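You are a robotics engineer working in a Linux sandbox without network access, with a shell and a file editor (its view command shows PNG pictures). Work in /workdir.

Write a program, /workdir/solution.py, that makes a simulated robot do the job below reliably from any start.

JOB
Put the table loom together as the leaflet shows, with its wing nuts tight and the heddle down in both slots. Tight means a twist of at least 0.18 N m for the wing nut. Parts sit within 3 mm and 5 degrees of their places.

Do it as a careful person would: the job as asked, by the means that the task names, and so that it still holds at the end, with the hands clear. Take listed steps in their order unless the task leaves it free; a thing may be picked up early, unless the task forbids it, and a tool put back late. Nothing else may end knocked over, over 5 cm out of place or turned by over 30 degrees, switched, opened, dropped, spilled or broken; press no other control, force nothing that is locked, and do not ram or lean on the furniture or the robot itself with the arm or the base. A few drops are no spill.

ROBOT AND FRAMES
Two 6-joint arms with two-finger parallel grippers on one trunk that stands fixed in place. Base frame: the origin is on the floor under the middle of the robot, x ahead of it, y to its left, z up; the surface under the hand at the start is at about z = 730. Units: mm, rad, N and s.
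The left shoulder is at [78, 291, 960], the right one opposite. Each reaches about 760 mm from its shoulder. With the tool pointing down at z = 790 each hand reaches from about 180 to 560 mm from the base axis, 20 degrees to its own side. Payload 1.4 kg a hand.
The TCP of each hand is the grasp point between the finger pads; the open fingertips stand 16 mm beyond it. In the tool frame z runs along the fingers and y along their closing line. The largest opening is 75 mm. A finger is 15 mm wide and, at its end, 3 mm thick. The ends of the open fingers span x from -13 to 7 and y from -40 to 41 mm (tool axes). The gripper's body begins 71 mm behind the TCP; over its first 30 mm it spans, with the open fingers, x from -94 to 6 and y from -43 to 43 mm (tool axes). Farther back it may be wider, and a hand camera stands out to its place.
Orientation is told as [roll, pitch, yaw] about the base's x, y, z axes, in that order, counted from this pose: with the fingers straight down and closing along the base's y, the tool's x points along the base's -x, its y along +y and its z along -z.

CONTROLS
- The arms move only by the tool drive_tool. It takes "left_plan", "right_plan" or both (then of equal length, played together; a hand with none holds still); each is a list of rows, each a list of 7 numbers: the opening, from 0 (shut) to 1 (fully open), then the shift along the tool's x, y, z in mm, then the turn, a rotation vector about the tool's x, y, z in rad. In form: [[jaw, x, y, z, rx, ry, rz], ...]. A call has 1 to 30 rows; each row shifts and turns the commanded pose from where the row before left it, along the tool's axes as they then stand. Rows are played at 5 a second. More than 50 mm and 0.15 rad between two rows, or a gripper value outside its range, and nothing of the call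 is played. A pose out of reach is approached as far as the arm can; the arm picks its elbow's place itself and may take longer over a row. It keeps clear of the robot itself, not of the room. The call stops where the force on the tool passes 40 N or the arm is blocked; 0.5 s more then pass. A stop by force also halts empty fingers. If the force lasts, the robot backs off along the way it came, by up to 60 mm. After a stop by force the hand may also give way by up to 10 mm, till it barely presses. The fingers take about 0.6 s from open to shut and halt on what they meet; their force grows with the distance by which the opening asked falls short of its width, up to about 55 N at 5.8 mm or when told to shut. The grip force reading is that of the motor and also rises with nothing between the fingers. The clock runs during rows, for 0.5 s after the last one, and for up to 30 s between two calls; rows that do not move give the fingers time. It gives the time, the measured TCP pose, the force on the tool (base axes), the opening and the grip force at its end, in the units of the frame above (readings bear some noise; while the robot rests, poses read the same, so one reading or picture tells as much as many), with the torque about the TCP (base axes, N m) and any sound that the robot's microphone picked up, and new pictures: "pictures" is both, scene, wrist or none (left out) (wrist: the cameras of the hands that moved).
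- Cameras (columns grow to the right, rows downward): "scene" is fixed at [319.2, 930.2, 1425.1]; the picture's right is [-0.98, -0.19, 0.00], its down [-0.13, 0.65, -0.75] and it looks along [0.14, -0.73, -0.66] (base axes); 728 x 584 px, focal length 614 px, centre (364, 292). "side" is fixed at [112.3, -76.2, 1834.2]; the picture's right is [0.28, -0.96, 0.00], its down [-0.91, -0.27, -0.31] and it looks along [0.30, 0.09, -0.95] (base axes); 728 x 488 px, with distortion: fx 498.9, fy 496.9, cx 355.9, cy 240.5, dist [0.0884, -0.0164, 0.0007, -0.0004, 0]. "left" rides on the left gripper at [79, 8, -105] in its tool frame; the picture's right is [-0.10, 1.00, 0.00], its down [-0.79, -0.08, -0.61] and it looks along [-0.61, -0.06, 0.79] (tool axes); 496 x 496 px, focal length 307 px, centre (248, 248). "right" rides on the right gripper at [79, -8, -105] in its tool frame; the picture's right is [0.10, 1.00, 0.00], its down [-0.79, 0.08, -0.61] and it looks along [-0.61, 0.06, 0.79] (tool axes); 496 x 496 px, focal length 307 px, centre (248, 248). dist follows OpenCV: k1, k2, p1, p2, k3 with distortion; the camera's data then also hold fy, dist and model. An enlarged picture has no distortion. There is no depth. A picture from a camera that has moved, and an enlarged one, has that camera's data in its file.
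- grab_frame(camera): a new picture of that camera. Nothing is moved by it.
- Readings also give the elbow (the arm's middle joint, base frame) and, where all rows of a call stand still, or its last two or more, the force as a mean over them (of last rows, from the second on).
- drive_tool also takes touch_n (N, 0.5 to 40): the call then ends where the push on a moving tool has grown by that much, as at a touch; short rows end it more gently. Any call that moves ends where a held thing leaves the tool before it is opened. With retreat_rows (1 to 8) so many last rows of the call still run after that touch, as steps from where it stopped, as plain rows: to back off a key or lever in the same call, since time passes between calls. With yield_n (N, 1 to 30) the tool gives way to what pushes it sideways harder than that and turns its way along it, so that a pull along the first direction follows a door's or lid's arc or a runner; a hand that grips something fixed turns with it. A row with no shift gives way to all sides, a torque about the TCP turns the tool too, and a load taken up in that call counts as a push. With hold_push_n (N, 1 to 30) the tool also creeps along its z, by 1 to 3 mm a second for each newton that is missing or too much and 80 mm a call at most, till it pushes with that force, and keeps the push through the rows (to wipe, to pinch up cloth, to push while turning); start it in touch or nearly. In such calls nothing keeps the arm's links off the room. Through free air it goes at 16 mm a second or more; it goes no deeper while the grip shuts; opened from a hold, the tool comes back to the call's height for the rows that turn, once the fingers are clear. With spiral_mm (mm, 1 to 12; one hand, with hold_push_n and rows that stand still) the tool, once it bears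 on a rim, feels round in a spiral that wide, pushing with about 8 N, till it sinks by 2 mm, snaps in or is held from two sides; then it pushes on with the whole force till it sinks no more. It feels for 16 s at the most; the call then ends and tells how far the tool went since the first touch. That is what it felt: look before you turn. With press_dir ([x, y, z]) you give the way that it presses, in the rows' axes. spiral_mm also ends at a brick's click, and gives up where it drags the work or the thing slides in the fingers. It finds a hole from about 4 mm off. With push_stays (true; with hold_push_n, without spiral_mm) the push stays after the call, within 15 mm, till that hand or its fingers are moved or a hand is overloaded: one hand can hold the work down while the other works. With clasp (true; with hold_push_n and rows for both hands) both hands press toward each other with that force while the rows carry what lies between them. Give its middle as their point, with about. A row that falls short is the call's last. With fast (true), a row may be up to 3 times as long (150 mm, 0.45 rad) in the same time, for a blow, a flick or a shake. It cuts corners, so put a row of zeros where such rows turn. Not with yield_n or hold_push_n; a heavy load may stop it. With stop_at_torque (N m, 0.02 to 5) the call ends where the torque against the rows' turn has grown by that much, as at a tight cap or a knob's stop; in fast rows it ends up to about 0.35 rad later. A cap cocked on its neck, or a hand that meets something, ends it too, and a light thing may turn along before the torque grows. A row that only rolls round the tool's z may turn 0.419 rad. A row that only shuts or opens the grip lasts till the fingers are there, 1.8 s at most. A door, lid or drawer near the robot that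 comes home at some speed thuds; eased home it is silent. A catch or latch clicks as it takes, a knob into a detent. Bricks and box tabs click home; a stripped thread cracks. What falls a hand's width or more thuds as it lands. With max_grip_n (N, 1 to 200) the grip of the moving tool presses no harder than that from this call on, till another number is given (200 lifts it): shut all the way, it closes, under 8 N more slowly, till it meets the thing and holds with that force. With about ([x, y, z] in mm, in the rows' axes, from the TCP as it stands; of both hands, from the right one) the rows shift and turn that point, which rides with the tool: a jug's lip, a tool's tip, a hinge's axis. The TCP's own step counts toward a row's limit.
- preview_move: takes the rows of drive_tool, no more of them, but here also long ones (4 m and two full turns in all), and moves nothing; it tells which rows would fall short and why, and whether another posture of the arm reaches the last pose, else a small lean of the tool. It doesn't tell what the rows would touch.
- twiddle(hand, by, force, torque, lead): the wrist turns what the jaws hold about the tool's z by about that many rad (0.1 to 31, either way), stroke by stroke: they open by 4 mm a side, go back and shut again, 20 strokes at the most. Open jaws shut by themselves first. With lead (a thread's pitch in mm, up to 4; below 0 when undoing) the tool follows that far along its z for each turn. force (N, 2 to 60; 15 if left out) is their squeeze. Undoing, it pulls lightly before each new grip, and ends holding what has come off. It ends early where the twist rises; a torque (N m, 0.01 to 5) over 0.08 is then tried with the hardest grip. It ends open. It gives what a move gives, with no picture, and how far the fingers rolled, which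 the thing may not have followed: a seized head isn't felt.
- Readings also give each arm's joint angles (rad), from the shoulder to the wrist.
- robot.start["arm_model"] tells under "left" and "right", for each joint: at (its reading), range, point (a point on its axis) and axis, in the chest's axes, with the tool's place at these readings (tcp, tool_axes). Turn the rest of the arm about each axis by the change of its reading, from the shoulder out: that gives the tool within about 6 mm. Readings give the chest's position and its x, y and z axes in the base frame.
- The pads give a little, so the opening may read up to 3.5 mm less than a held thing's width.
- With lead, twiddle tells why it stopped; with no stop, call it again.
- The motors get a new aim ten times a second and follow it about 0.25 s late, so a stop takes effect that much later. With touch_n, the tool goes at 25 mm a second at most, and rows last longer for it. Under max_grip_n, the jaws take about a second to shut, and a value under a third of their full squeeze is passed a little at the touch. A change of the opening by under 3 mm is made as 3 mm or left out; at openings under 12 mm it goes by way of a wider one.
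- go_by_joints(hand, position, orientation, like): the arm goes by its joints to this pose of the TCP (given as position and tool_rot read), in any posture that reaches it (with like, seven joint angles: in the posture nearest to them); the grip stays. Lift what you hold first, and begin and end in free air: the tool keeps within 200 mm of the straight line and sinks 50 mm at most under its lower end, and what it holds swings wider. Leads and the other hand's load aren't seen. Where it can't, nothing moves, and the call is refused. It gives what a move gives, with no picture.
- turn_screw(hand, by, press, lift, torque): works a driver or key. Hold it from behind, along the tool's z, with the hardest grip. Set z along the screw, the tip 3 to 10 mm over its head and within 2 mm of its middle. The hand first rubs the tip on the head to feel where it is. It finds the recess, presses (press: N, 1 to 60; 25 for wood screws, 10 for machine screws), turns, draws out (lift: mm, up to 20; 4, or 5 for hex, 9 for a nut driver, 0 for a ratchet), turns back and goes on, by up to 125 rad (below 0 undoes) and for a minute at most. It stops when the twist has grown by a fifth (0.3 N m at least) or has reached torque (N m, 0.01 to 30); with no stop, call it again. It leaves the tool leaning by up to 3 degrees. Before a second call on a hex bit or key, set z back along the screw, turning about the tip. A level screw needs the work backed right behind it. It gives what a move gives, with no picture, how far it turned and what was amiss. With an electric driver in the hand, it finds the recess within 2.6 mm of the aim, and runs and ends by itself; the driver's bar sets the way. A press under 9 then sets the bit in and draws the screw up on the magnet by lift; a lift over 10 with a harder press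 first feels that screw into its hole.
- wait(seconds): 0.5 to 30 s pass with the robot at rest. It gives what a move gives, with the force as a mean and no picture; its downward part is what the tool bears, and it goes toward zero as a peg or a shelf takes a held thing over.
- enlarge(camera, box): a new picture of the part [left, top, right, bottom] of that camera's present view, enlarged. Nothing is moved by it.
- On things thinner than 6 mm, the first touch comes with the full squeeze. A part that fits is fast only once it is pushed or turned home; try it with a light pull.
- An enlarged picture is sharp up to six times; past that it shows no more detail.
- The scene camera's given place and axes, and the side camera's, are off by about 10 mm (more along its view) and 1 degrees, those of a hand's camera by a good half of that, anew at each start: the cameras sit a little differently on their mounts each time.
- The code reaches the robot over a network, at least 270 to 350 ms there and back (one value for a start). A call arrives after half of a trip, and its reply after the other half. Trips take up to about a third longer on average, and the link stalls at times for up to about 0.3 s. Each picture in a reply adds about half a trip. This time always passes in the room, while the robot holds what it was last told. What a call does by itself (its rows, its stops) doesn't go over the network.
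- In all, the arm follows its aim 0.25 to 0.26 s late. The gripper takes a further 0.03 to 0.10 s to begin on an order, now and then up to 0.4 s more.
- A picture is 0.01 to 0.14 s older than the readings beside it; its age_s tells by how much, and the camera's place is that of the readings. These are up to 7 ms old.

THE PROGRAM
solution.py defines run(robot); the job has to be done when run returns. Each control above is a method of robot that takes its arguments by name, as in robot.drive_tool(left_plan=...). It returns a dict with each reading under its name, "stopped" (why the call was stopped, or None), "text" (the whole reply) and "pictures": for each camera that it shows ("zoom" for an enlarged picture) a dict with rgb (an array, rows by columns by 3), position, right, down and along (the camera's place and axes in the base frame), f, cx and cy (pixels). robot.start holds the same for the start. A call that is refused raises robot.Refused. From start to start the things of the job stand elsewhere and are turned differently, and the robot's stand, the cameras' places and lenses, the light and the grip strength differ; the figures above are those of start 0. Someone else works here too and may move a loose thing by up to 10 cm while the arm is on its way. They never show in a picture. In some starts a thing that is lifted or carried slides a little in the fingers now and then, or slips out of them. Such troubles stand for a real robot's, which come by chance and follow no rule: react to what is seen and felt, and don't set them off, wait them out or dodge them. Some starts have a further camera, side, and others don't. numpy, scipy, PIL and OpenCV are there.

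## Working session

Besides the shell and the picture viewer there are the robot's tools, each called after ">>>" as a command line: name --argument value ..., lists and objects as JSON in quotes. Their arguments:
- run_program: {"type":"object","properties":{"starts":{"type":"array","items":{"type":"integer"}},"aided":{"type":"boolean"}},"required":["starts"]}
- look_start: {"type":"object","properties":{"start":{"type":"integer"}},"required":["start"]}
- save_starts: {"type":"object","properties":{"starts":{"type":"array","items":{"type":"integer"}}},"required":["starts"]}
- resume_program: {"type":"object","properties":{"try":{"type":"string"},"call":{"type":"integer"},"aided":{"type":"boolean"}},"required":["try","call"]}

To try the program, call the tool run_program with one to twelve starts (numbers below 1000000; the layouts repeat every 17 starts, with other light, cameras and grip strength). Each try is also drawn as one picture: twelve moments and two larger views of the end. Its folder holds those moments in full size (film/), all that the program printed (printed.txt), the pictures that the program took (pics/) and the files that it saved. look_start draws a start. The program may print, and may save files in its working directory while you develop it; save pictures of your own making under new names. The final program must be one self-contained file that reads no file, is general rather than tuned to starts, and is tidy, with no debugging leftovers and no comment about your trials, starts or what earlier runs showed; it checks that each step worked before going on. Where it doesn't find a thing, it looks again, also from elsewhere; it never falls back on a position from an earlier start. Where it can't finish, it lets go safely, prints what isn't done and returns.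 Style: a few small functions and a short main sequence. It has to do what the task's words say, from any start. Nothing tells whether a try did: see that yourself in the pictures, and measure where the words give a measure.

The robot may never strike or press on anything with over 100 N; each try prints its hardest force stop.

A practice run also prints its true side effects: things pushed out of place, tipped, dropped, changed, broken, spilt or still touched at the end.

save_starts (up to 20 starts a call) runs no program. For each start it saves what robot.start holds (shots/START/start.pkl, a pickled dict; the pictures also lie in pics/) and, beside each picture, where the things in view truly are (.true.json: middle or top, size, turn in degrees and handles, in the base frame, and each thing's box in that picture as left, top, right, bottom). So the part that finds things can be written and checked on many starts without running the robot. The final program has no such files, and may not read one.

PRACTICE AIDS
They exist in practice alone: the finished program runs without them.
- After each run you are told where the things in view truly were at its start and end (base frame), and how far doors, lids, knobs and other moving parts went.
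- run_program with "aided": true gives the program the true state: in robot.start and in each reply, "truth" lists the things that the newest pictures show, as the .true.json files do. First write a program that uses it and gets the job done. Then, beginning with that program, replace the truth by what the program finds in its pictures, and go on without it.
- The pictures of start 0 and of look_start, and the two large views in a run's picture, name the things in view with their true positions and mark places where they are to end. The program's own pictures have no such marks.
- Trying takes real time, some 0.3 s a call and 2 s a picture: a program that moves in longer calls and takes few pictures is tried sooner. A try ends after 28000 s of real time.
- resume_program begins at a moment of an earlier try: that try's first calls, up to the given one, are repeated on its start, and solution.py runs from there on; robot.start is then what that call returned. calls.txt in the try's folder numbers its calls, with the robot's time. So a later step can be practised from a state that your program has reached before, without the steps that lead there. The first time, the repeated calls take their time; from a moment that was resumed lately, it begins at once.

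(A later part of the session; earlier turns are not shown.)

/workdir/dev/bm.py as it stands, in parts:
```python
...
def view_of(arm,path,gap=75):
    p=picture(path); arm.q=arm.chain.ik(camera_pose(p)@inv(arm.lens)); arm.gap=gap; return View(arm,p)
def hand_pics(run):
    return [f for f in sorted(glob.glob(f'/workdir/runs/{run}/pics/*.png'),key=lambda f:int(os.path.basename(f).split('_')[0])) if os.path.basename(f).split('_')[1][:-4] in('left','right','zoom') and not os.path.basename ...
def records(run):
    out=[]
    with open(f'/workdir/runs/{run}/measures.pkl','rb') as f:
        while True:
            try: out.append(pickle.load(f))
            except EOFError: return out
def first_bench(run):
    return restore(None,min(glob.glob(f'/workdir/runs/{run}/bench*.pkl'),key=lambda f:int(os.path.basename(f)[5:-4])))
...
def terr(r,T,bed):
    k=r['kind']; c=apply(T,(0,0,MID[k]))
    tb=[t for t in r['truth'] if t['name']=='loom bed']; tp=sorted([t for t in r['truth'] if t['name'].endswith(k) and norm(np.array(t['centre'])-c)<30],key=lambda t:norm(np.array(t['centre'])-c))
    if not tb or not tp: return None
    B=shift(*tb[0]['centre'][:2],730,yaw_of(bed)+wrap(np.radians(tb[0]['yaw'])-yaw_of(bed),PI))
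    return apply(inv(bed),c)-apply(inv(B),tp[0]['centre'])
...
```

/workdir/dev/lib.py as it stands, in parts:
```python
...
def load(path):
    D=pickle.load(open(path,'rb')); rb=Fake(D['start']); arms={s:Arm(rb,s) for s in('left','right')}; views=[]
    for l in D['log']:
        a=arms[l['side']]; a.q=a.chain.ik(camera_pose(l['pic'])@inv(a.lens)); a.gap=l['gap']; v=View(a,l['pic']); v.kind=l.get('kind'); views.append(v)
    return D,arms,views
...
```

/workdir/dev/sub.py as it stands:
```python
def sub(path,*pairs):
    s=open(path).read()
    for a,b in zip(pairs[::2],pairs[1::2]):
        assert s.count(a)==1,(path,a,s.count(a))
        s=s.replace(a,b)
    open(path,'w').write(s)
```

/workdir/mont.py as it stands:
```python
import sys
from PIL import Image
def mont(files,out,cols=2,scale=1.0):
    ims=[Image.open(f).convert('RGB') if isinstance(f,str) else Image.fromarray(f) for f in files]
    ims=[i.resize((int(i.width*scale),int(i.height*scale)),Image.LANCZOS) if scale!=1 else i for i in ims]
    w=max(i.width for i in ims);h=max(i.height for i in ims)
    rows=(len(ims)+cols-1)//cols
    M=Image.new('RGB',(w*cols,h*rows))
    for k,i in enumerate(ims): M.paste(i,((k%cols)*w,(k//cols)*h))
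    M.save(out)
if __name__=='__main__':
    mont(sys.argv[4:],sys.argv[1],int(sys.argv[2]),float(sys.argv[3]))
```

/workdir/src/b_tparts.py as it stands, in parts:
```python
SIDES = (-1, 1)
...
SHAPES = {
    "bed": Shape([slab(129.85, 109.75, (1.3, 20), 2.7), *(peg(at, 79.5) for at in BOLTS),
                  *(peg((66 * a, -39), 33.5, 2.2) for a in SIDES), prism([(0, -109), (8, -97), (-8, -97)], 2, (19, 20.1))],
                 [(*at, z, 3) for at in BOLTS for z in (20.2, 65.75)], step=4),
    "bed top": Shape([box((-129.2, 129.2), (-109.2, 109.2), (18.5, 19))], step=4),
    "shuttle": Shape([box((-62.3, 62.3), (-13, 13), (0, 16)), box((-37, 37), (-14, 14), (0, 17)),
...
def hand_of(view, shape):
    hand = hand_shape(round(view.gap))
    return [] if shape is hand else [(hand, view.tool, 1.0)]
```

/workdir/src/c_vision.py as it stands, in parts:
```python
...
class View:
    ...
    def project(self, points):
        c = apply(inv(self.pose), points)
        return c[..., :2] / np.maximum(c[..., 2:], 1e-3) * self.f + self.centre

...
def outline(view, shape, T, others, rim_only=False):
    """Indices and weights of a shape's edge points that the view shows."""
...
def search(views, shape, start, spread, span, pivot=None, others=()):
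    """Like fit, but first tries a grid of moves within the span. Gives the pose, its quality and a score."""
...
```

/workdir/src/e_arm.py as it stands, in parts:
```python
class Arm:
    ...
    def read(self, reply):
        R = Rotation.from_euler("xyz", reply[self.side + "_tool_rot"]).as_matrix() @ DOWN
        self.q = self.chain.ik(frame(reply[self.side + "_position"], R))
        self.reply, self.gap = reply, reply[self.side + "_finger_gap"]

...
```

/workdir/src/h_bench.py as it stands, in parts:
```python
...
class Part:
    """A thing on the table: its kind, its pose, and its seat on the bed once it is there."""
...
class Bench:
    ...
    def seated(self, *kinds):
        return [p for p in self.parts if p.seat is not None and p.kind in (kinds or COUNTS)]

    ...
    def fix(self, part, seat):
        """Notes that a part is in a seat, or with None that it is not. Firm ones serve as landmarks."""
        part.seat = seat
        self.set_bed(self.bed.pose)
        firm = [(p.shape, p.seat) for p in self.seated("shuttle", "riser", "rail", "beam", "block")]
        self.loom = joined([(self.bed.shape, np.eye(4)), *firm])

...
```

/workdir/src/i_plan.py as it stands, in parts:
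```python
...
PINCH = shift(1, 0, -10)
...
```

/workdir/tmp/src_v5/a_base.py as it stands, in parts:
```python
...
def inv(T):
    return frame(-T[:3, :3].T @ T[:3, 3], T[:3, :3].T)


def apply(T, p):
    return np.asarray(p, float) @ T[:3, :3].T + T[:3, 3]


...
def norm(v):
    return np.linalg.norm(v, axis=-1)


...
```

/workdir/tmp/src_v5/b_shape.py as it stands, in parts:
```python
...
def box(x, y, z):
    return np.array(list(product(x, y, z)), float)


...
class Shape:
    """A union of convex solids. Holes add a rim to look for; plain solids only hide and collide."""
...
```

```bash
cd /workdir; cut -c1-200 runs/037_start16/notes.txt | grep -v "show"
```

```text
PLAN heddle left [532.  77.] [342.  73. 760.] 0.0 -1.1 call 797 t 6289.57
inspect heddle [ 3.91  2.5  -0.01] 0.14 0.76 0
inspect heddle [-0.73 -0.58  0.01] 0.22 0.57 0
at grasp [ 1.46 -2.78  2.17] [ 2.73 -2.34  2.13] F [-0.8, 0.0, 0.1]
gripped 7.0 8.0
lifted 7.0
   held 0.54 [-3.51  0.17 -2.21 -0.65 -0.41 -0.27] 7.0
   bed 0.67 [-1.28 -0.34  0.35  0.02  0.15  0.07]
   held 0.5 [-1.83  1.09 -2.2   0.26 -0.41  0.2 ] 7.0
   bed 0.64 [-1.9  -1.38 -2.81  0.22  0.51 -0.01]
stroke heddle 0 [ 7.7  -1.92 29.09 -2.39 -2.03 -0.92] [25.55 32.62] F [2.5, 1.9, 24.7] err [ 6.5  1.5  9.  10. ]
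   held 0.39 [-4.43  1.39 -2.21  0.76 -0.41 -0.03] 7.0
   bed 0.62 [-0.88 -0.72 -2.55  0.05  0.36  0.03]
stroke heddle 1 [15.65  0.32 27.36 -1.7  -4.19  0.64] [20.14 34.58] F [4.4, 1.9, 21.9] err [13.2  1.3 13.3 14. ]
   held 0.47 [-3.71  1.41 -2.21  0.49 -0.41 -0.27] 7.0
   bed 0.64 [-1.63  0.53 -3.2   0.09  0.53 -0.01]
stroke heddle 2 [12.51  0.34 30.41 -0.66 -6.65  0.44] [18.96 41.86] F [6.4, 2.8, 23.3] err [13.6  1.7 16.2 14. ]
   held 0.41 [-6.29 -0.84 -2.23 -1.58 -0.41 -0.48] 7.0
   bed 0.64 [-1.02 -0.2  -3.86 -0.07  0.61  0.  ]
stroke heddle 3 [ 6.62  0.55 32.89  1.39 -7.1   0.63] [20.64 45.13] F [6.6, 3.1, 24.5] err [16.4  0.7 16.6 15. ]
   held 0.43 [-5.93  1.47 -2.22  0.21 -0.41 -0.63] 7.0
   bed 0.62 [ 0.11 -0.18 -3.82 -0.05  0.68 -0.04]
stroke heddle 4 [ 6.55  0.17 34.23 -2.7  -8.48  0.35] [19.65 48.82] F [4.7, 3.1, 23.6] err [16.5  1.7 17.8 15. ]
   held 0.39 [-6.28  1.26 -2.23  0.03 -0.41 -0.45] 7.0
   bed 0.63 [-1.02  0.04 -4.02 -0.11  0.74 -0.08]
stroke heddle 5 [ 2.12 -0.1  35.77 -0.54 -8.82  0.01] [20.6  50.94] F [7.7, 3.1, 25.1] err [16.9  1.2 18.4 15. ]
   held 0.41 [-6.77  1.45 -2.23  0.12 -0.41 -0.52] 7.0
   bed 0.63 [-0.04 -0.14 -4.13 -0.13  0.75  0.03]
stroke heddle 6 [ 2.53  0.03 36.23 -0.71 -9.16  0.09] [20.47 52.  ] F [6.7, 4.0, 26.1] err [18.1  1.4 18.8 15. ]
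   held 0.4 [-2.37  1.76 -2.2   0.56 -0.41 -0.63] 7.0
   bed 0.62 [-0.2   0.1  -4.52 -0.11  0.82 -0.  ]
stroke heddle 7 [-1.93 -0.05 36.23 -1.14 -9.78  0.17] [19.42 53.04] F [5.5, 5.4, 25.1] err [14.3  1.6 18.7 15. ]
   held 0.42 [-2.39  1.67 -2.2   0.61 -0.41 -0.57] 7.0
   bed 0.63 [ 0.48 -0.52 -4.3  -0.18  0.75  0.  ]
stroke heddle 8 [-2.29  0.14 36.07 -0.19 -9.58  0.15] [19.59 52.55] F [5.2, 6.8, 25.1] err [14.1  1.2 18.6 15. ]
   held 0.5 [-5.87  1.49 -2.22  0.54 -0.41 -0.59] 7.0
   bed 0.63 [ 0.15  0.84 -4.52 -0.15  0.75 -0.02]
stroke heddle 9 [ 0.89  0.16 36.31 -0.01 -9.29  0.11] [20.33 52.28] F [4.5, 1.9, 26.8] err [17.4  1.2 18.9 15. ]
   held 0.5 [-5.82  1.54 -2.22  0.53 -0.41 -0.69] 7.0
   bed 0.63 [-0.21 -0.1  -4.37 -0.13  0.79 -0.05]
stroke heddle 10 [ 0.89  0.2  36.29 -0.33 -9.3   0.19] [20.3  52.28] F [3.2, 3.9, 25.6] err [17.4  1.4 18.8 15. ]
   held 0.39 [ 3.56  1.43 -2.15  0.41 -0.41 -0.71] 7.0
   bed 0.63 [-0.08 -0.56 -4.21 -0.16  0.78 -0.06]
stroke heddle 11 [-8.26 -0.04 34.92 -0.22 -9.53 -0.01] [18.54 51.31] F [5.9, 3.7, 27.6] err [ 8.1  1.1 17.5 15. ]
   held 0.39 [ 1.61  1.31 -2.17  0.25 -0.41 -0.64] 7.0
   bed 0.63 [ 0.66  0.82 -3.98 -0.04  0.64  0.09]
stroke heddle 12 [-8.57 -0.12 32.49 -0.48 -7.37 -0.12] [19.78 45.19] F [4.8, 2.6, 24.9] err [11.1  1.2 18.2 18. ]
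   held 0.38 [ 0.72  0.86 -2.18  0.08 -0.41 -0.28] 7.0
   bed 0.61 [ 0.88  0.23 -3.93 -0.14  0.53  0.09]
stroke heddle 13 [-8.69 -0.35 30.55 -0.08 -5.76 -0.39] [20.62 40.48] F [3.1, 2.0, 24.7] err [11.9  0.7 17.4 19. ]
   held 0.42 [-2.39  1.15 -2.2   0.35 -0.41 -0.49] 7.0
   bed 0.61 [ 2.39 -1.03 -2.94 -0.21  0.28  0.02]
stroke heddle 14 [-7.34  0.18 29.07 -0.09 -4.13 -0.  ] [21.94 36.2 ] F [0.1, 2.4, 23.9] err [14.2  1.2 17.  21. ]
   held 0.42 [-2.22  1.05 -2.2   0.2  -0.41 -0.2 ] 7.0
   bed 0.61 [ 0.58  0.37 -2.48 -0.07  0.08  0.07]
stroke heddle 15 [-7.54 -1.53 25.78 -0.74 -2.09 -0.93] [22.15 29.4 ] F [3.7, 1.3, 24.6] err [15.2  0.9 16.8 23. ]
   held 0.43 [-2.66  0.96 -2.2   0.13 -0.41 -0.13] 7.0
   bed 0.63 [ 0.96  1.16 -2.27 -0.01  0.03  0.17]
stroke heddle 16 [-7.91 -1.84 24.69 -0.42 -0.96 -1.25] [23.02 26.35] F [1.6, 0.7, 24.0] err [15.5  0.4 15.7 23. ]
   held 0.46 [ 0.56  1.41 -2.18  0.56 -0.41 -0.46] 7.0
   bed 0.66 [ 1.36  1.77 -2.64  0.21 -0.03  0.18]
stroke heddle 17 [-12.39  -1.41  23.26  -1.07   0.56  -0.86] [24.21 22.31] F [-0.2, -0.4, 22.9] err [10.9  1.2 14.3 23. ]
TROUBLE the heddle does not go on call 844 bed[341, 69, 770] 0/0; riser[236, -16, 757] -5/0; riser[447, 153, 757] -85/0; rail[237, 70, 780] 180/0; rail[447, 68, 780] 180/0; beam[342, 154, 793] 0/0; be
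   held 0.41 [-4.21 -0.69 -2.22  0.34 -0.41 -0.38] 7.0
down [ 7.11  2.72 16.19  0.68 -1.82 -0.07] F [6.5, -2.9, 10.5]
inspect heddle [ 4.33 10.61  0.  ] 0.58 0.64 0
TRUE ['heddle[535, 74, 772] -96/0']
END bed[341, 69, 770] 0/0; riser[446, -17, 757] -111/0; riser[236, -16, 757] -5/0; riser[447, 153, 757] -85/0; rail[237, 70, 780] 180/0; rail[447, 68, 780] 180/0; beam[342, 154, 793] 0/0; beam[341, -1
```

```bash
cd /workdir; cat > dev/rec.py <<'E'
import pickle,sys
f=open(f'/workdir/runs/{sys.argv[1]}/records.pkl','rb'); lo,hi=(int(sys.argv[3]),int(sys.argv[4])) if len(sys.argv)>4 else (0,1e9)
while True:
    try: r=pickle.load(f)
    except EOFError: break
    if r['tag']!='locate' and lo<=r['call']<=hi: print(r['tag'],r['call'],'s',r['shown'],r['force'],[(t['name'].split()[-1],[int(v) for v in t['centre']],t['yaw'],t.get('tilt')) for t in r['truth'] if sys.argv[2] in t['name'] or 'bed' in t['name']])
E
python dev/rec.py 037_start16 rigid | head -9;  python mont.py tmp/a.png 3 1 runs/037_start16/show_00{1,2,3,4,5,6}.jpg
```

```text
inspect 799 s 0 [-8.9, 3.5, -2.7] [('bed', [342, 69, 770], 0.0, 0), ('heddle', [534, 73, 772], -96.0, 0)]
inspect 802 s 1 [-0.8, 0.0, 0.1] [('bed', [342, 69, 770], 0.0, 0), ('heddle', [534, 73, 772], -96.0, 0)]
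measure 807 s 3 [4.9, -3.6, 0.9] [('bed', [342, 69, 770], 0.0, 0), ('heddle', [341, 71, 884], 0.0, 1)]
measure 809 s 4 [2.5, 1.9, 24.7] [('bed', [342, 69, 770], 0.0, 0), ('heddle', [342, 67, 828], -2.0, 10)]
measure 811 s 5 [4.4, 1.9, 21.9] [('bed', [342, 69, 770], 0.0, 0), ('heddle', [342, 69, 822], 0.0, 14)]
measure 813 s 6 [6.4, 2.8, 23.3] [('bed', [342, 69, 770], 0.0, 0), ('heddle', [337, 68, 822], -1.0, 14)]
measure 815 s 7 [6.6, 3.1, 24.5] [('bed', [342, 69, 770], 0.0, 0), ('heddle', [328, 68, 824], -1.0, 15)]
measure 817 s 8 [4.7, 3.1, 23.6] [('bed', [342, 69, 770], 0.0, 0), ('heddle', [327, 69, 824], -1.0, 15)]
measure 819 s 9 [7.7, 3.1, 25.1] [('bed', [342, 69, 770], 0.0, 0), ('heddle', [322, 68, 825], -1.0, 15)]
```

View /workdir/tmp/a.png

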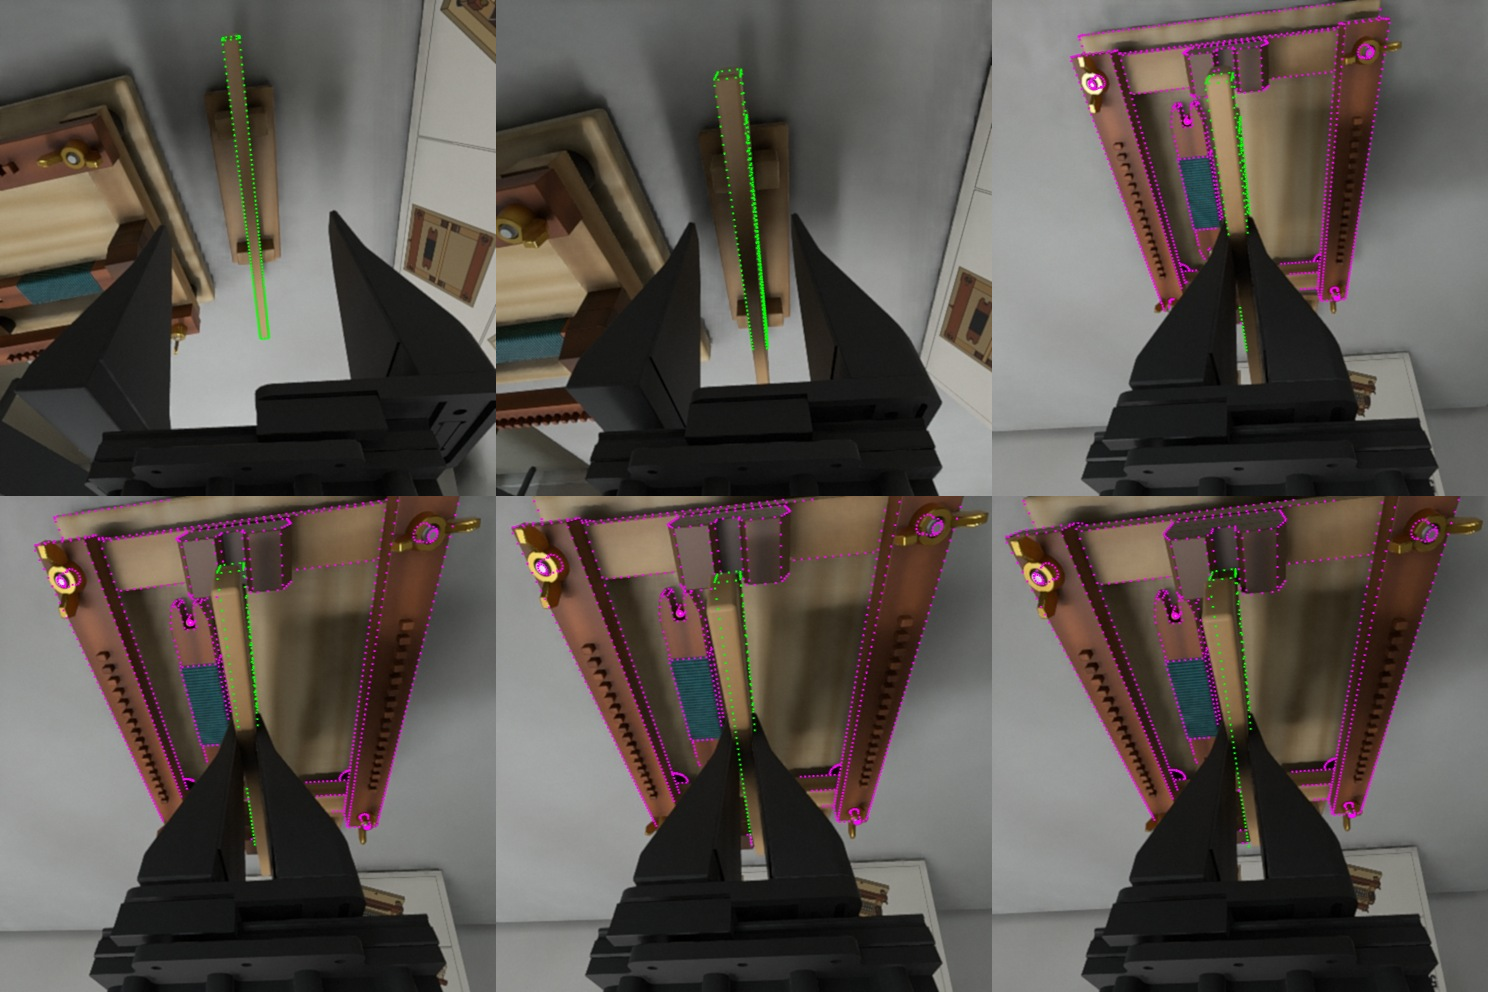

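```bash
cd /workdir; cat > dev/bn.py <<'E'
exec(open('/workdir/dev/bm.py').read())
def recs(run):
    out=[]
    with open(f'/workdir/runs/{run}/records.pkl','rb') as f:
        while True:
            try: out.append(pickle.load(f))
            except EOFError: return out
_C={}
def state(run,r,base=None):
    """bench, arm, views for a new-style record"""
    if run not in _C: _C[run]=first_bench(base or run),hand_pics(run)
    b,pics=_C[run]; arm=b.arms[r['side']=='right']; b.parts=[]; b.bed.pose=r['bed'].copy()
    for k,pose,seat in r['parts']:
        p=Part(k,pose); p.seat=seat; b.parts.append(p)
    key=(run,len(b.seated()))
    if _C.get('key')!=key:
        b.loom=b.bed.shape
        for p in b.seated()[:1]: b.fix(p,p.seat)
        _C['key']=key
    return b,arm,[view_of(arm,pics[n-1],gap) for n,gap in r['views']]
def crop(v,items,centre,half=60,z=5,others=()):
    u=v.project(centre); l,t=(u-half).astype(int); M=np.float32([[z,0,-l*z+(z-1)/2],[0,z,-t*z+(z-1)/2]])
    img=cv2.warpAffine(v.rgb,M,(2*half*z,2*half*z),flags=cv2.INTER_CUBIC)
    for k,(S,T) in enumerate(items):
        i,w=outline(v,S,T,[*others,*hand_of(v,S)])
        for p in v.project(apply(T,S.points[i])): cv2.circle(img,tuple(np.rint(M@np.r_[p,1]).astype(int)),1,[(0,255,0),(255,0,255),(0,255,255)][k],-1)
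    return img
def sheet(ims,cols,path='/workdir/tmp/a.png'):
    ims=ims+[np.zeros_like(ims[0])]*(-len(ims)%cols)
    cv2.imwrite(path,np.vstack([np.hstack(ims[i:i+cols]) for i in range(0,len(ims),cols)])[...,::-1])
E
cat > dev/hd3.py <<'E'
exec(open('/workdir/dev/bn.py').read())
ims=[]
for run,calls in (('036_start16',(811,813,817,823)),('037_start16',(807,809))):
    for r in recs(run):
        if r['tag']=='measure' and r['call'] in calls:
            b,arm,vs=state(run,r,'034_start16'); v=vs[0]; T=v.tool@r['held']; bed=r['result']
            print(run,r['call'],terr(r,T,bed))
            end=max((apply(T,(s*116,0,68)) for s in SIDES),key=lambda p:-norm(p-v.pose[:3,3]))
            ims.append(crop(v,[(SHAPES['heddle'],T)],end,50,5))
sheet(ims,3)
E
python dev/hd3.py
```

```text
036_start16 811 None
036_start16 813 None
036_start16 817 [ 5.4  -1.7   3.87]
036_start16 823 [-0.43 -1.06  3.3 ]
037_start16 807 None
037_start16 809 None
```

View /workdir/tmp/a.png

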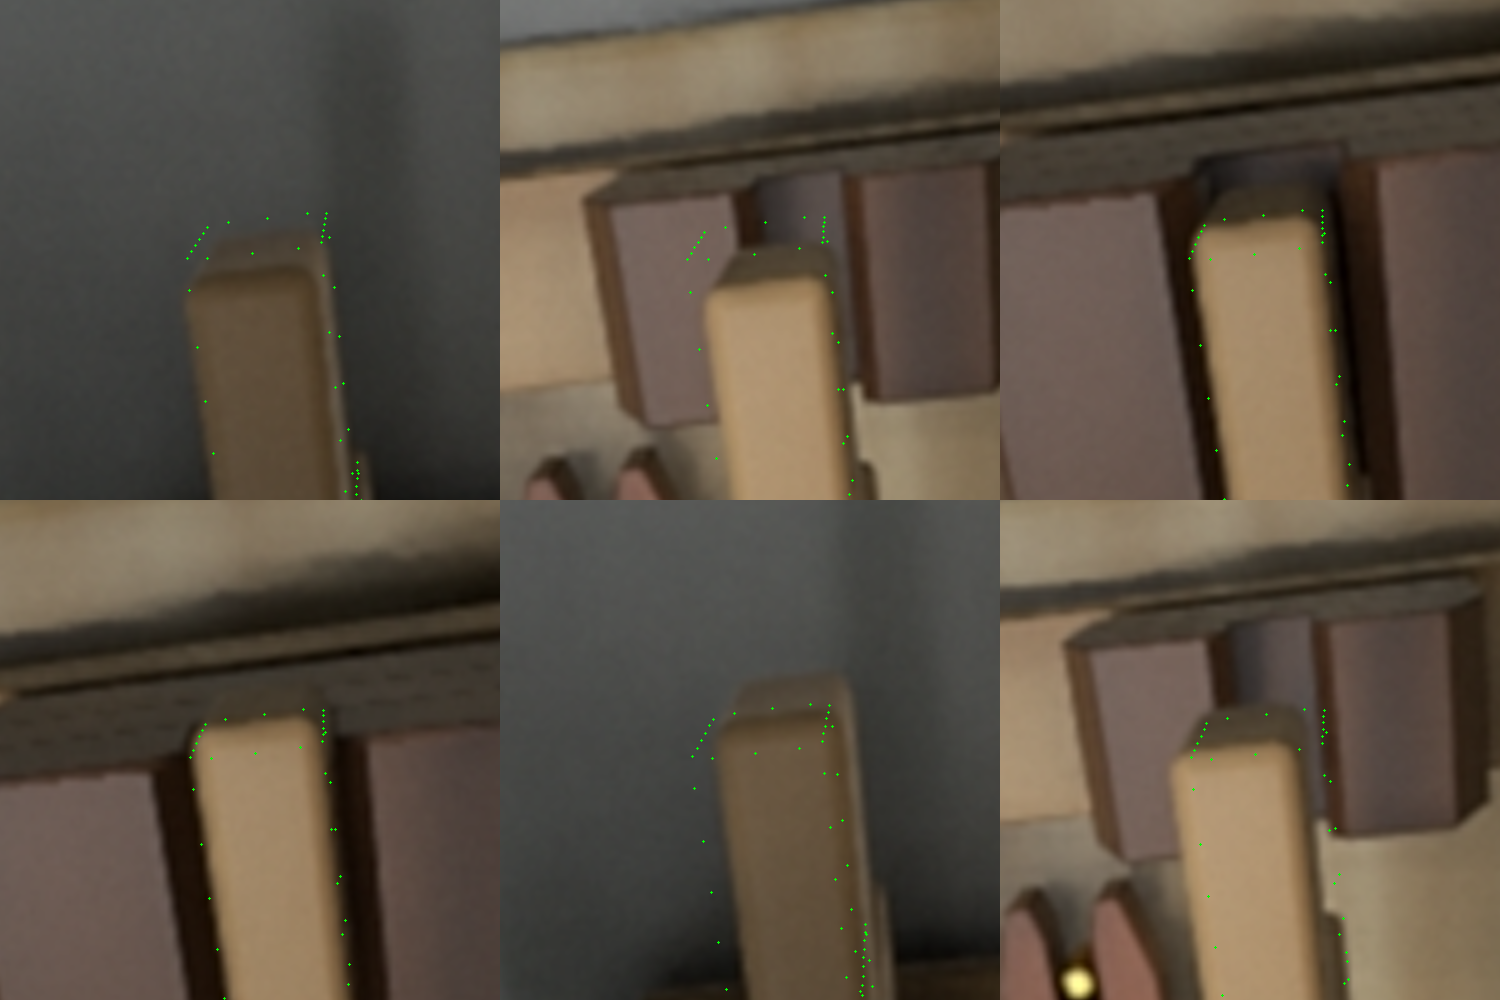

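```bash
cd /workdir; ls runs/036_start16/pics/*.png | wc -l; ls runs/036_start16/pics/*.png | head -8;  ls runs/036_start16/pics/*.png | tail -3; python - <<'E'
exec(open('/workdir/dev/bn.py').read())
print([(r['tag'],r['views']) for r in recs('036_start16')][:10], recs('036_start16')[-1]['views'])
E
```

```text
24
runs/036_start16/pics/863_left.png
runs/036_start16/pics/865_left.png
runs/036_start16/pics/868_left.png
runs/036_start16/pics/870_left.png
runs/036_start16/pics/872_left.png
runs/036_start16/pics/877_left.png
runs/036_start16/pics/879_left.png
runs/036_start16/pics/881_left.png
runs/036_start16/pics/910_left.png
runs/036_start16/pics/912_left.png
runs/036_start16/pics/914_left.png
[('inspect', [(1, 74.9)]), ('inspect', [(2, 44.1)]), ('inspect', [(3, 44.1)]), ('inspect', [(4, 44.1)]), ('locate', [(5, 7.0)]), ('measure', [(5, 7.0)]), ('locate', [(6, 7.0)]), ('measure', [(6, 7.0)]), ('locate', [(7, 7.0)]), ('measure', [(7, 7.0)])] [(23, 7.0)]
```

```bash
cd /workdir; python - <<'E'
exec(open('dev/sub.py').read())
sub('dev/bn.py',"_C[run]=first_bench(base or run),hand_pics(run)","_C[run]=first_bench(base or run),hand_pics(run)[1 if base else 0:]")
E
python dev/hd3.py
```

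```text
036_start16 811 [-0.42  0.79  3.78]
036_start16 813 [-1.47 -1.16  3.41]
036_start16 817 [ 1.75 -1.55  3.41]
036_start16 823 [ 0.92 -0.99  3.6 ]
037_start16 807 [1.54 0.99 1.63]
037_start16 809 [6.5  1.5  9.04]
```

View /workdir/tmp/a.png

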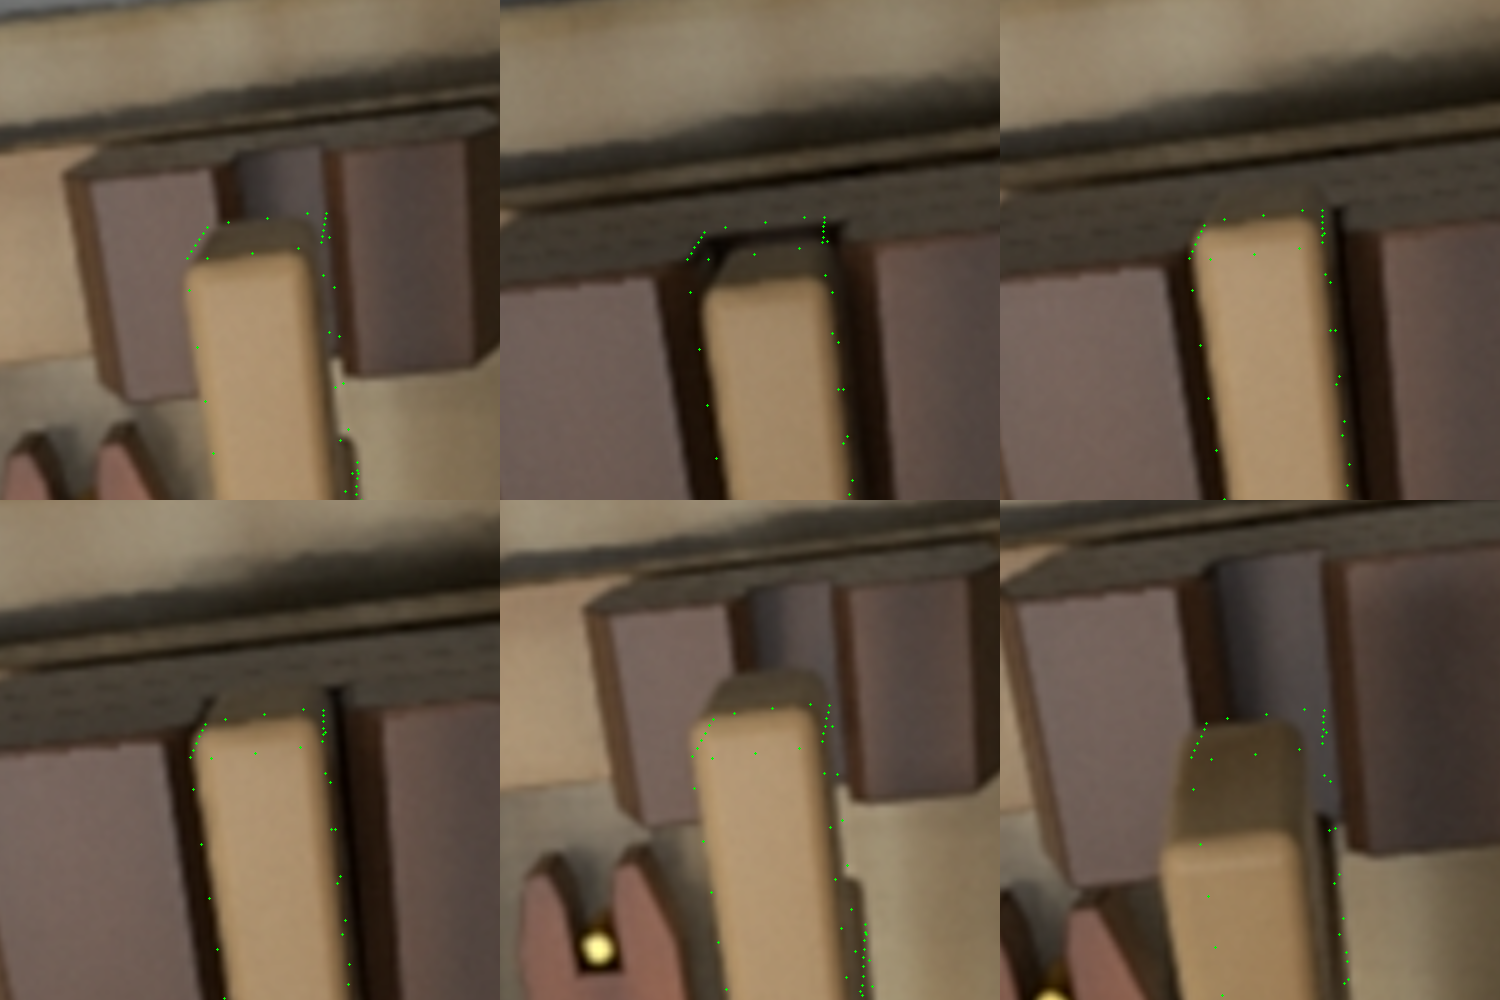

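```bash
cd /workdir; cat dev/b12.py; sed -n '60,200p' dev/bm.py
```

```text
exec(open('/workdir/dev/bm.py').read())
C=pickle.load(open('tmp/cases.pkl','rb')); C=[c for c in C if c['n']<2]
SP=(4,4,3,.012,.012,.012)
L={}
def loom(b,kinds):
    key=(id(b),len(b.parts),kinds)
    if key not in L:
        if len(L)>6: L.clear()
        L[key]=joined([(b.bed.shape,np.eye(4)),*((p.shape,p.seat) for p in b.seated(*kinds))])
    return L[key]
F=('riser','rail','beam','block','shuttle')
def held_new(views,r):
    S=SHAPES[r['kind']]; tool=views[0].tool; T=tool@r['before'][0]; spread=(3, 0.7, 2, 0.015, 0.04, 0.2 if r['kind'] == "nut" else 0.015)
    piv=tool@inv(PINCH)
    if S.radius>60: piv=frame(piv[:3,3],T[:3,:3])
    return search(views,S,T,spread,(12 if S.radius>60 else 4,1,4,0,0.06,0),piv)[0]
E={'rec':[],'new':[]}; D=[]
for c in C:
    r=c['r']; b,arm,views=setup(c['run'],r)
    T=held_new(views,r)
    others=[*((p.shape,p.pose,1.5) for p in b.seated('nut','heddle')),(SHAPES[r['kind']],T,2.0)]
    bed=search(views,loom(b,F),b.bed.pose,SP,(12,12,0,0,0,.024),frame(views[0].tool[:3,3]),others)[0]
    E['new'].append(err(c,T,bed)); E['rec'].append(err(c,views[0].tool@r['held'],bed))
    x=(inv(bed)@views[0].tool)[:2,0]; x=-x/norm(x); D.append(np.array([[x[0],x[1],0],[-x[1],x[0],0],[0,0,1]]))
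print(os.environ.get('PATCH'))
for k in E:
    summary(k,C,E[k]); E_=np.einsum('nij,nj->ni',np.array(D),np.array(E[k]))
    for kind in SEATS:
        m=np.array([c['r']['kind']==kind for c in C])
        if m.any(): md=np.median(E_[m],0); print('   ',kind,m.sum(),'median',md,'sd',np.median(np.abs(E_[m]-md),0)*1.48)
            n=n+1 if j and np.array_equal(r['target'],R[j-1]['target']) else 0
            if n>=most: continue
            B=true_bed(R,j)
            if B is None: continue
            b,arm,views=setup(run,r); c=apply(views[0].tool@r['held'],(0,0,MID[r['kind']]))
            tp=sorted([t for t in r['truth'] if t['name'].endswith(r['kind']) and norm(np.array(t['centre'])-c)<30],key=lambda t:norm(np.array(t['centre'])-c))
            if not tp or (r['kind']=='nut' and len(tp)>1): continue
            t=apply(inv(B),tp[0]['centre'])
            if abs(t[2]-apply(inv(r['bed']),c)[2])>8 and r['kind']!='heddle': continue
            out.append(dict(run=run,j=j,n=n,r=r,true=t,tilt=tp[0]['tilt'],tyaw=np.radians(tp[0]['yaw']+90*(r['kind'] in('rail','block')))-yaw_of(B)))
    return out
def err(c,T,bed): return apply(inv(bed)@T,(0,0,MID[c['r']['kind']]))-c['true']
def name(c): return f"{c['run'].replace('034_start','')}:{c['j']}{c['r']['kind'][:3]}"
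def summary(tag,C,E,lim=2.5):
    E=np.array(E); d=norm(E[:,:2]); ok=d<lim
    print(f"{tag}: n={len(d)} med {np.median(d):.2f} rms(ok) {np.sqrt((d[ok]**2).mean()):.2f} >1.7: {(d>1.7).sum()} >{lim}: {(~ok).sum()} z {E[:,2].mean():.2f}+-{E[:,2].std():.2f} |",' '.join(f'{name(c)}={x:.1f}' for c,x in zip(C,d) if x>=lim),flush=True)
def fresh(run):
    s=int(run.split('start')[1]); path=f'/workdir/runs/{run}/start.pkl'
    st=pickle.load(open(path if os.path.exists(path) else f'/workdir/shots/{s}/start.pkl','rb')); b=Bench(Fake(st)); V=[]
    for f in hand_pics(run)[:22]:
        V.append(view_of(b.arms['right' in os.path.basename(f)],f))
    return b,V
def true0(run):
    s=int(run.split('start')[1])%17; T0={}
    for f in glob.glob(f'/workdir/shots/{s}/pics/*.true.json'):
        d=json.load(open(f)); d=d['things'] if isinstance(d,dict) else d
        for t in d: T0[(t['name'],tuple(t['centre']))]=t
    return list(T0.values())
```

```bash
cd /workdir; cat > dev/hd4.py <<'E'
exec(open('/workdir/dev/bn.py').read())
D=[]
for run,lim in (('036_start16',836),('037_start16',808)):
    for r in recs(run):
        if r['tag']=='measure' and r['call']<lim:
            b,arm,vs=state(run,r,'034_start16'); D.append((r,vs))
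def heddle(w,step,z0=51,L=116):
    return Shape([box((-L, L), (-w, w), (z0, 68)), box((-81, 81), (-3, 3), (0, 9.5)),*(box((80.5 * a, 88.7 * a), (-3, 3), (0, z0+1)) for a in SIDES)],plain=[box((-81, 81), (-1, 1), (1, z0+1))],step=step)
old=outline
def new(view,shape,T,others,rim_only=False):
    i,w=old(view,shape,T,others,rim_only); ray=apply(inv(T), view.pose[:3, 3])-shape.points[i]
    return i,w*norm(np.cross(ray,shape.along[i]))/norm(ray)
for nm,outline in (('old',old),('new',new)):
  for w,step in ((4,3),(3.8,3),(4,1.5),(3.8,1.5),(3.7,1.5)):
    S=heddle(w,step); E=[];Q=[]
    for r,vs in D:
        tool=vs[0].tool; pivot=tool@inv(PINCH); pivot[:3,:3]=(tool@r['gripped'])[:3,:3]; free=.02
        T,q,_=search(vs,S,tool@r['gripped'],(3,.7,2*free,.015,.04*free,.015),(12,1,4*free,0,.06*free,0),pivot); E.append(terr(r,T,r['result'])); Q.append(q)
    E=np.array(E); print(nm,w,step,E[:,0].round(1),E[:,1].round(1),np.mean(Q).round(2))
E
python dev/hd4.py
```

```text
old 4 3 [0.  2.  1.9 2.1 1.9 2.  1.3 1.6 1.9 1.4 1.9 0.9 2.3 1.5] [ 0.8 -1.4 -1.8 -1.9 -1.6 -1.7 -1.2 -1.3 -2.  -0.4 -2.1  0.1 -1.6  1. ] 0.49
old 3.8 3 [ 1.6  1.9  0.3  2.1  1.8  1.8  1.3  1.6 -3.2  1.1  1.8  0.7  2.2  1.6] [ 0.7 -1.3 -1.6 -1.7 -1.3 -1.5 -1.1 -1.  -1.8 -0.3 -1.8 -0.  -1.4  0.9] 0.55
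old 4 1.5 [ 0.1  2.   1.9  2.1  1.9  1.9  1.3  1.6  1.8  1.4  1.9  2.2  2.2 -7.3] [ 0.8 -1.9 -2.2 -2.2 -2.  -2.  -1.7 -1.7 -2.4 -0.8 -2.4  0.1 -1.9  0.9] 0.56
old 3.8 1.5 [1.7 1.8 1.7 2.  1.8 1.6 1.1 1.5 1.7 1.3 1.9 0.7 2.2 0.2] [ 0.8 -1.6 -1.9 -2.  -1.7 -1.7 -1.4 -1.3 -2.1 -0.6 -2.1 -0.  -1.7  0.9] 0.62
old 3.7 1.5 [ 0.4  1.9  1.7  2.   1.8  1.8 -0.6  1.5 -3.2  1.3 -3.1  0.7 -3.1 -0.1] [ 0.7 -1.5 -1.8 -1.8 -1.5 -1.5 -1.3 -1.2 -1.9 -0.4 -2.  -0.  -1.5  0.8] 0.61
new 4 3 [-0.2 -0.  -0.   2.2 -3.   2.  -0.6  1.7 -3.2 -2.8 -1.8 -2.   2.4 -0.6] [ 0.7 -1.2 -1.6 -1.9 -1.4 -1.6 -1.1 -1.3 -1.8 -0.3 -2.1  0.2 -1.5  0.9] 0.46
new 3.8 3 [-0.2 -0.  -5.8  0.2 -3.  -3.  -3.5  1.7 -3.2  1.5 -3.1 -2.   2.4 -0.6] [ 0.6 -1.3 -1.6 -1.7 -1.3 -1.3 -1.1 -1.1 -1.7 -0.2 -1.8  0.  -1.4  0.8] 0.57
new 4 1.5 [-5.9 -1.1 -0.  -3.  -0.9 -3.   1.4 -2.7 -1.9 -4.  -1.8  2.2  2.6 -7.2] [ 0.8 -1.8 -2.2 -2.2 -1.9 -2.  -1.6 -1.7 -2.3 -0.9 -2.5  0.2 -1.8  0.8] 0.54
new 3.8 1.5 [-5.9 -0.  -0.  -3.   1.9 -3.  -0.6 -1.9 -3.2  1.4 -1.8 -2.9 -1.8 -7.2] [ 0.6 -1.6 -2.  -2.  -1.6 -1.7 -1.4 -1.4 -2.1 -0.6 -2.1  0.  -1.6  0.8] 0.64
new 3.7 1.5 [-0.2 -0.  -0.   2.1  1.9 -3.  -3.6 -1.9 -3.2 -4.  -1.8 -2.9 -1.8 -7.2] [ 0.6 -1.5 -1.8 -1.7 -1.5 -1.5 -1.2 -1.3 -1.9 -0.5 -2.   0.  -1.5  0.7] 0.65
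```

```bash
cd /workdir; cat > dev/hd5.py <<'E'
exec(open('/workdir/dev/hd4.py').read().split('for nm,outline')[0])
import matplotlib
E
cat > dev/hd5.py <<'E'
exec(open('/workdir/dev/hd4.py').read().split('for nm,outline')[0])
S=heddle(3.8,1.5); outline=old
ims=[]
for r,vs in D:
    v=vs[0]; tool=v.tool; pivot=tool@inv(PINCH); pivot[:3,:3]=(tool@r['gripped'])[:3,:3]; free=.02
    T,q,_=search(vs,S,tool@r['gripped'],(.01,.7,2*free,.015,.04*free,.015),(0,1,4*free,0,.06*free,0),pivot)
    s=np.sign(apply(inv(T),v.pose[:3,3])[0]); e=terr(r,T,r['result'])
    xs=np.arange(100,128,.25); P=np.stack(np.meshgrid(s*xs,np.arange(-2.5,2.6,.5),[68.],indexing='ij'),3)[:,:,0]
    im=cv2.remap(np.log(v.rgb.astype(np.float32)+20),np.float32(v.project(apply(T,P))),None,cv2.INTER_CUBIC).mean(1)
    g=norm(np.gradient(cv2.GaussianBlur(im,(1,0),0,sigmaY=1.5),axis=0))*4
    pk=[(xs[i]-116,round(g[i],2)) for i in range(1,len(g)-1) if g[i]>g[i-1] and g[i]>=g[i+1] and g[i]>0.05]
    print(r['call'],s,e,' '.join(f'{a:.1f}:{b:.2f}' for a,b in pk))
E
python dev/hd5.py
```

```text
811 -1.0 [1.77 0.77 3.78] 2.0:0.78 4.0:0.25 6.2:0.08 7.0:0.23 7.8:0.45 8.8:0.27 10.0:0.92
813 -1.0 [ 2.04 -1.62  3.47] 2.0:0.92 3.8:0.70 4.8:1.02 6.5:0.92 7.2:0.91 8.2:0.65 10.0:0.90
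815 -1.0 [ 2.03 -1.98  3.62] 2.0:1.05 5.8:0.54 7.2:0.81 8.0:0.68 8.8:0.57 10.2:1.00
817 -1.0 [ 2.19 -1.95  3.41] 2.0:0.82 4.5:0.77 5.5:0.79 6.2:0.82 8.2:0.92
819 -1.0 [ 1.96 -1.65  3.48] 2.0:0.82 4.2:0.72 5.2:0.88 6.2:0.93 8.2:0.92
821 -1.0 [ 2.   -1.72  3.41] 2.0:0.83 4.5:0.67 5.2:0.79 6.2:0.94 8.2:0.89
823 -1.0 [ 1.4  -1.39  3.6 ] 2.0:0.84 3.8:0.09 5.5:0.70 6.2:0.62 7.2:0.76 8.8:0.86
825 -1.0 [ 1.7  -1.34  3.87] 2.0:0.82 3.8:0.08 5.0:0.51 5.8:0.52 6.8:0.75 8.5:0.92
827 -1.0 [ 1.97 -2.07  3.3 ] 2.0:0.81 4.5:0.47 5.2:0.52 6.2:0.94 8.2:0.96
829 -1.0 [ 1.46 -0.64  3.84] 2.0:0.80 4.8:0.72 5.8:0.75 6.8:0.75 8.5:1.01
831 -1.0 [ 2.01 -2.13  3.  ] 2.0:0.81 4.5:0.52 5.2:0.57 6.2:0.88 8.2:0.92
833 -1.0 [ 2.14 -0.02  3.7 ] 1.8:0.86 4.0:0.12 5.5:0.45 6.2:0.38 7.2:0.79 8.5:0.91
835 -1.0 [ 2.21 -1.68  3.78] 1.8:0.84 4.5:0.62 5.5:0.74 6.5:0.80 8.5:0.95
807 -1.0 [0.64 0.89 1.63] 1.2:0.75 3.5:0.15 6.8:0.16 7.5:0.18 8.2:0.34 9.0:0.27 10.5:0.84
```

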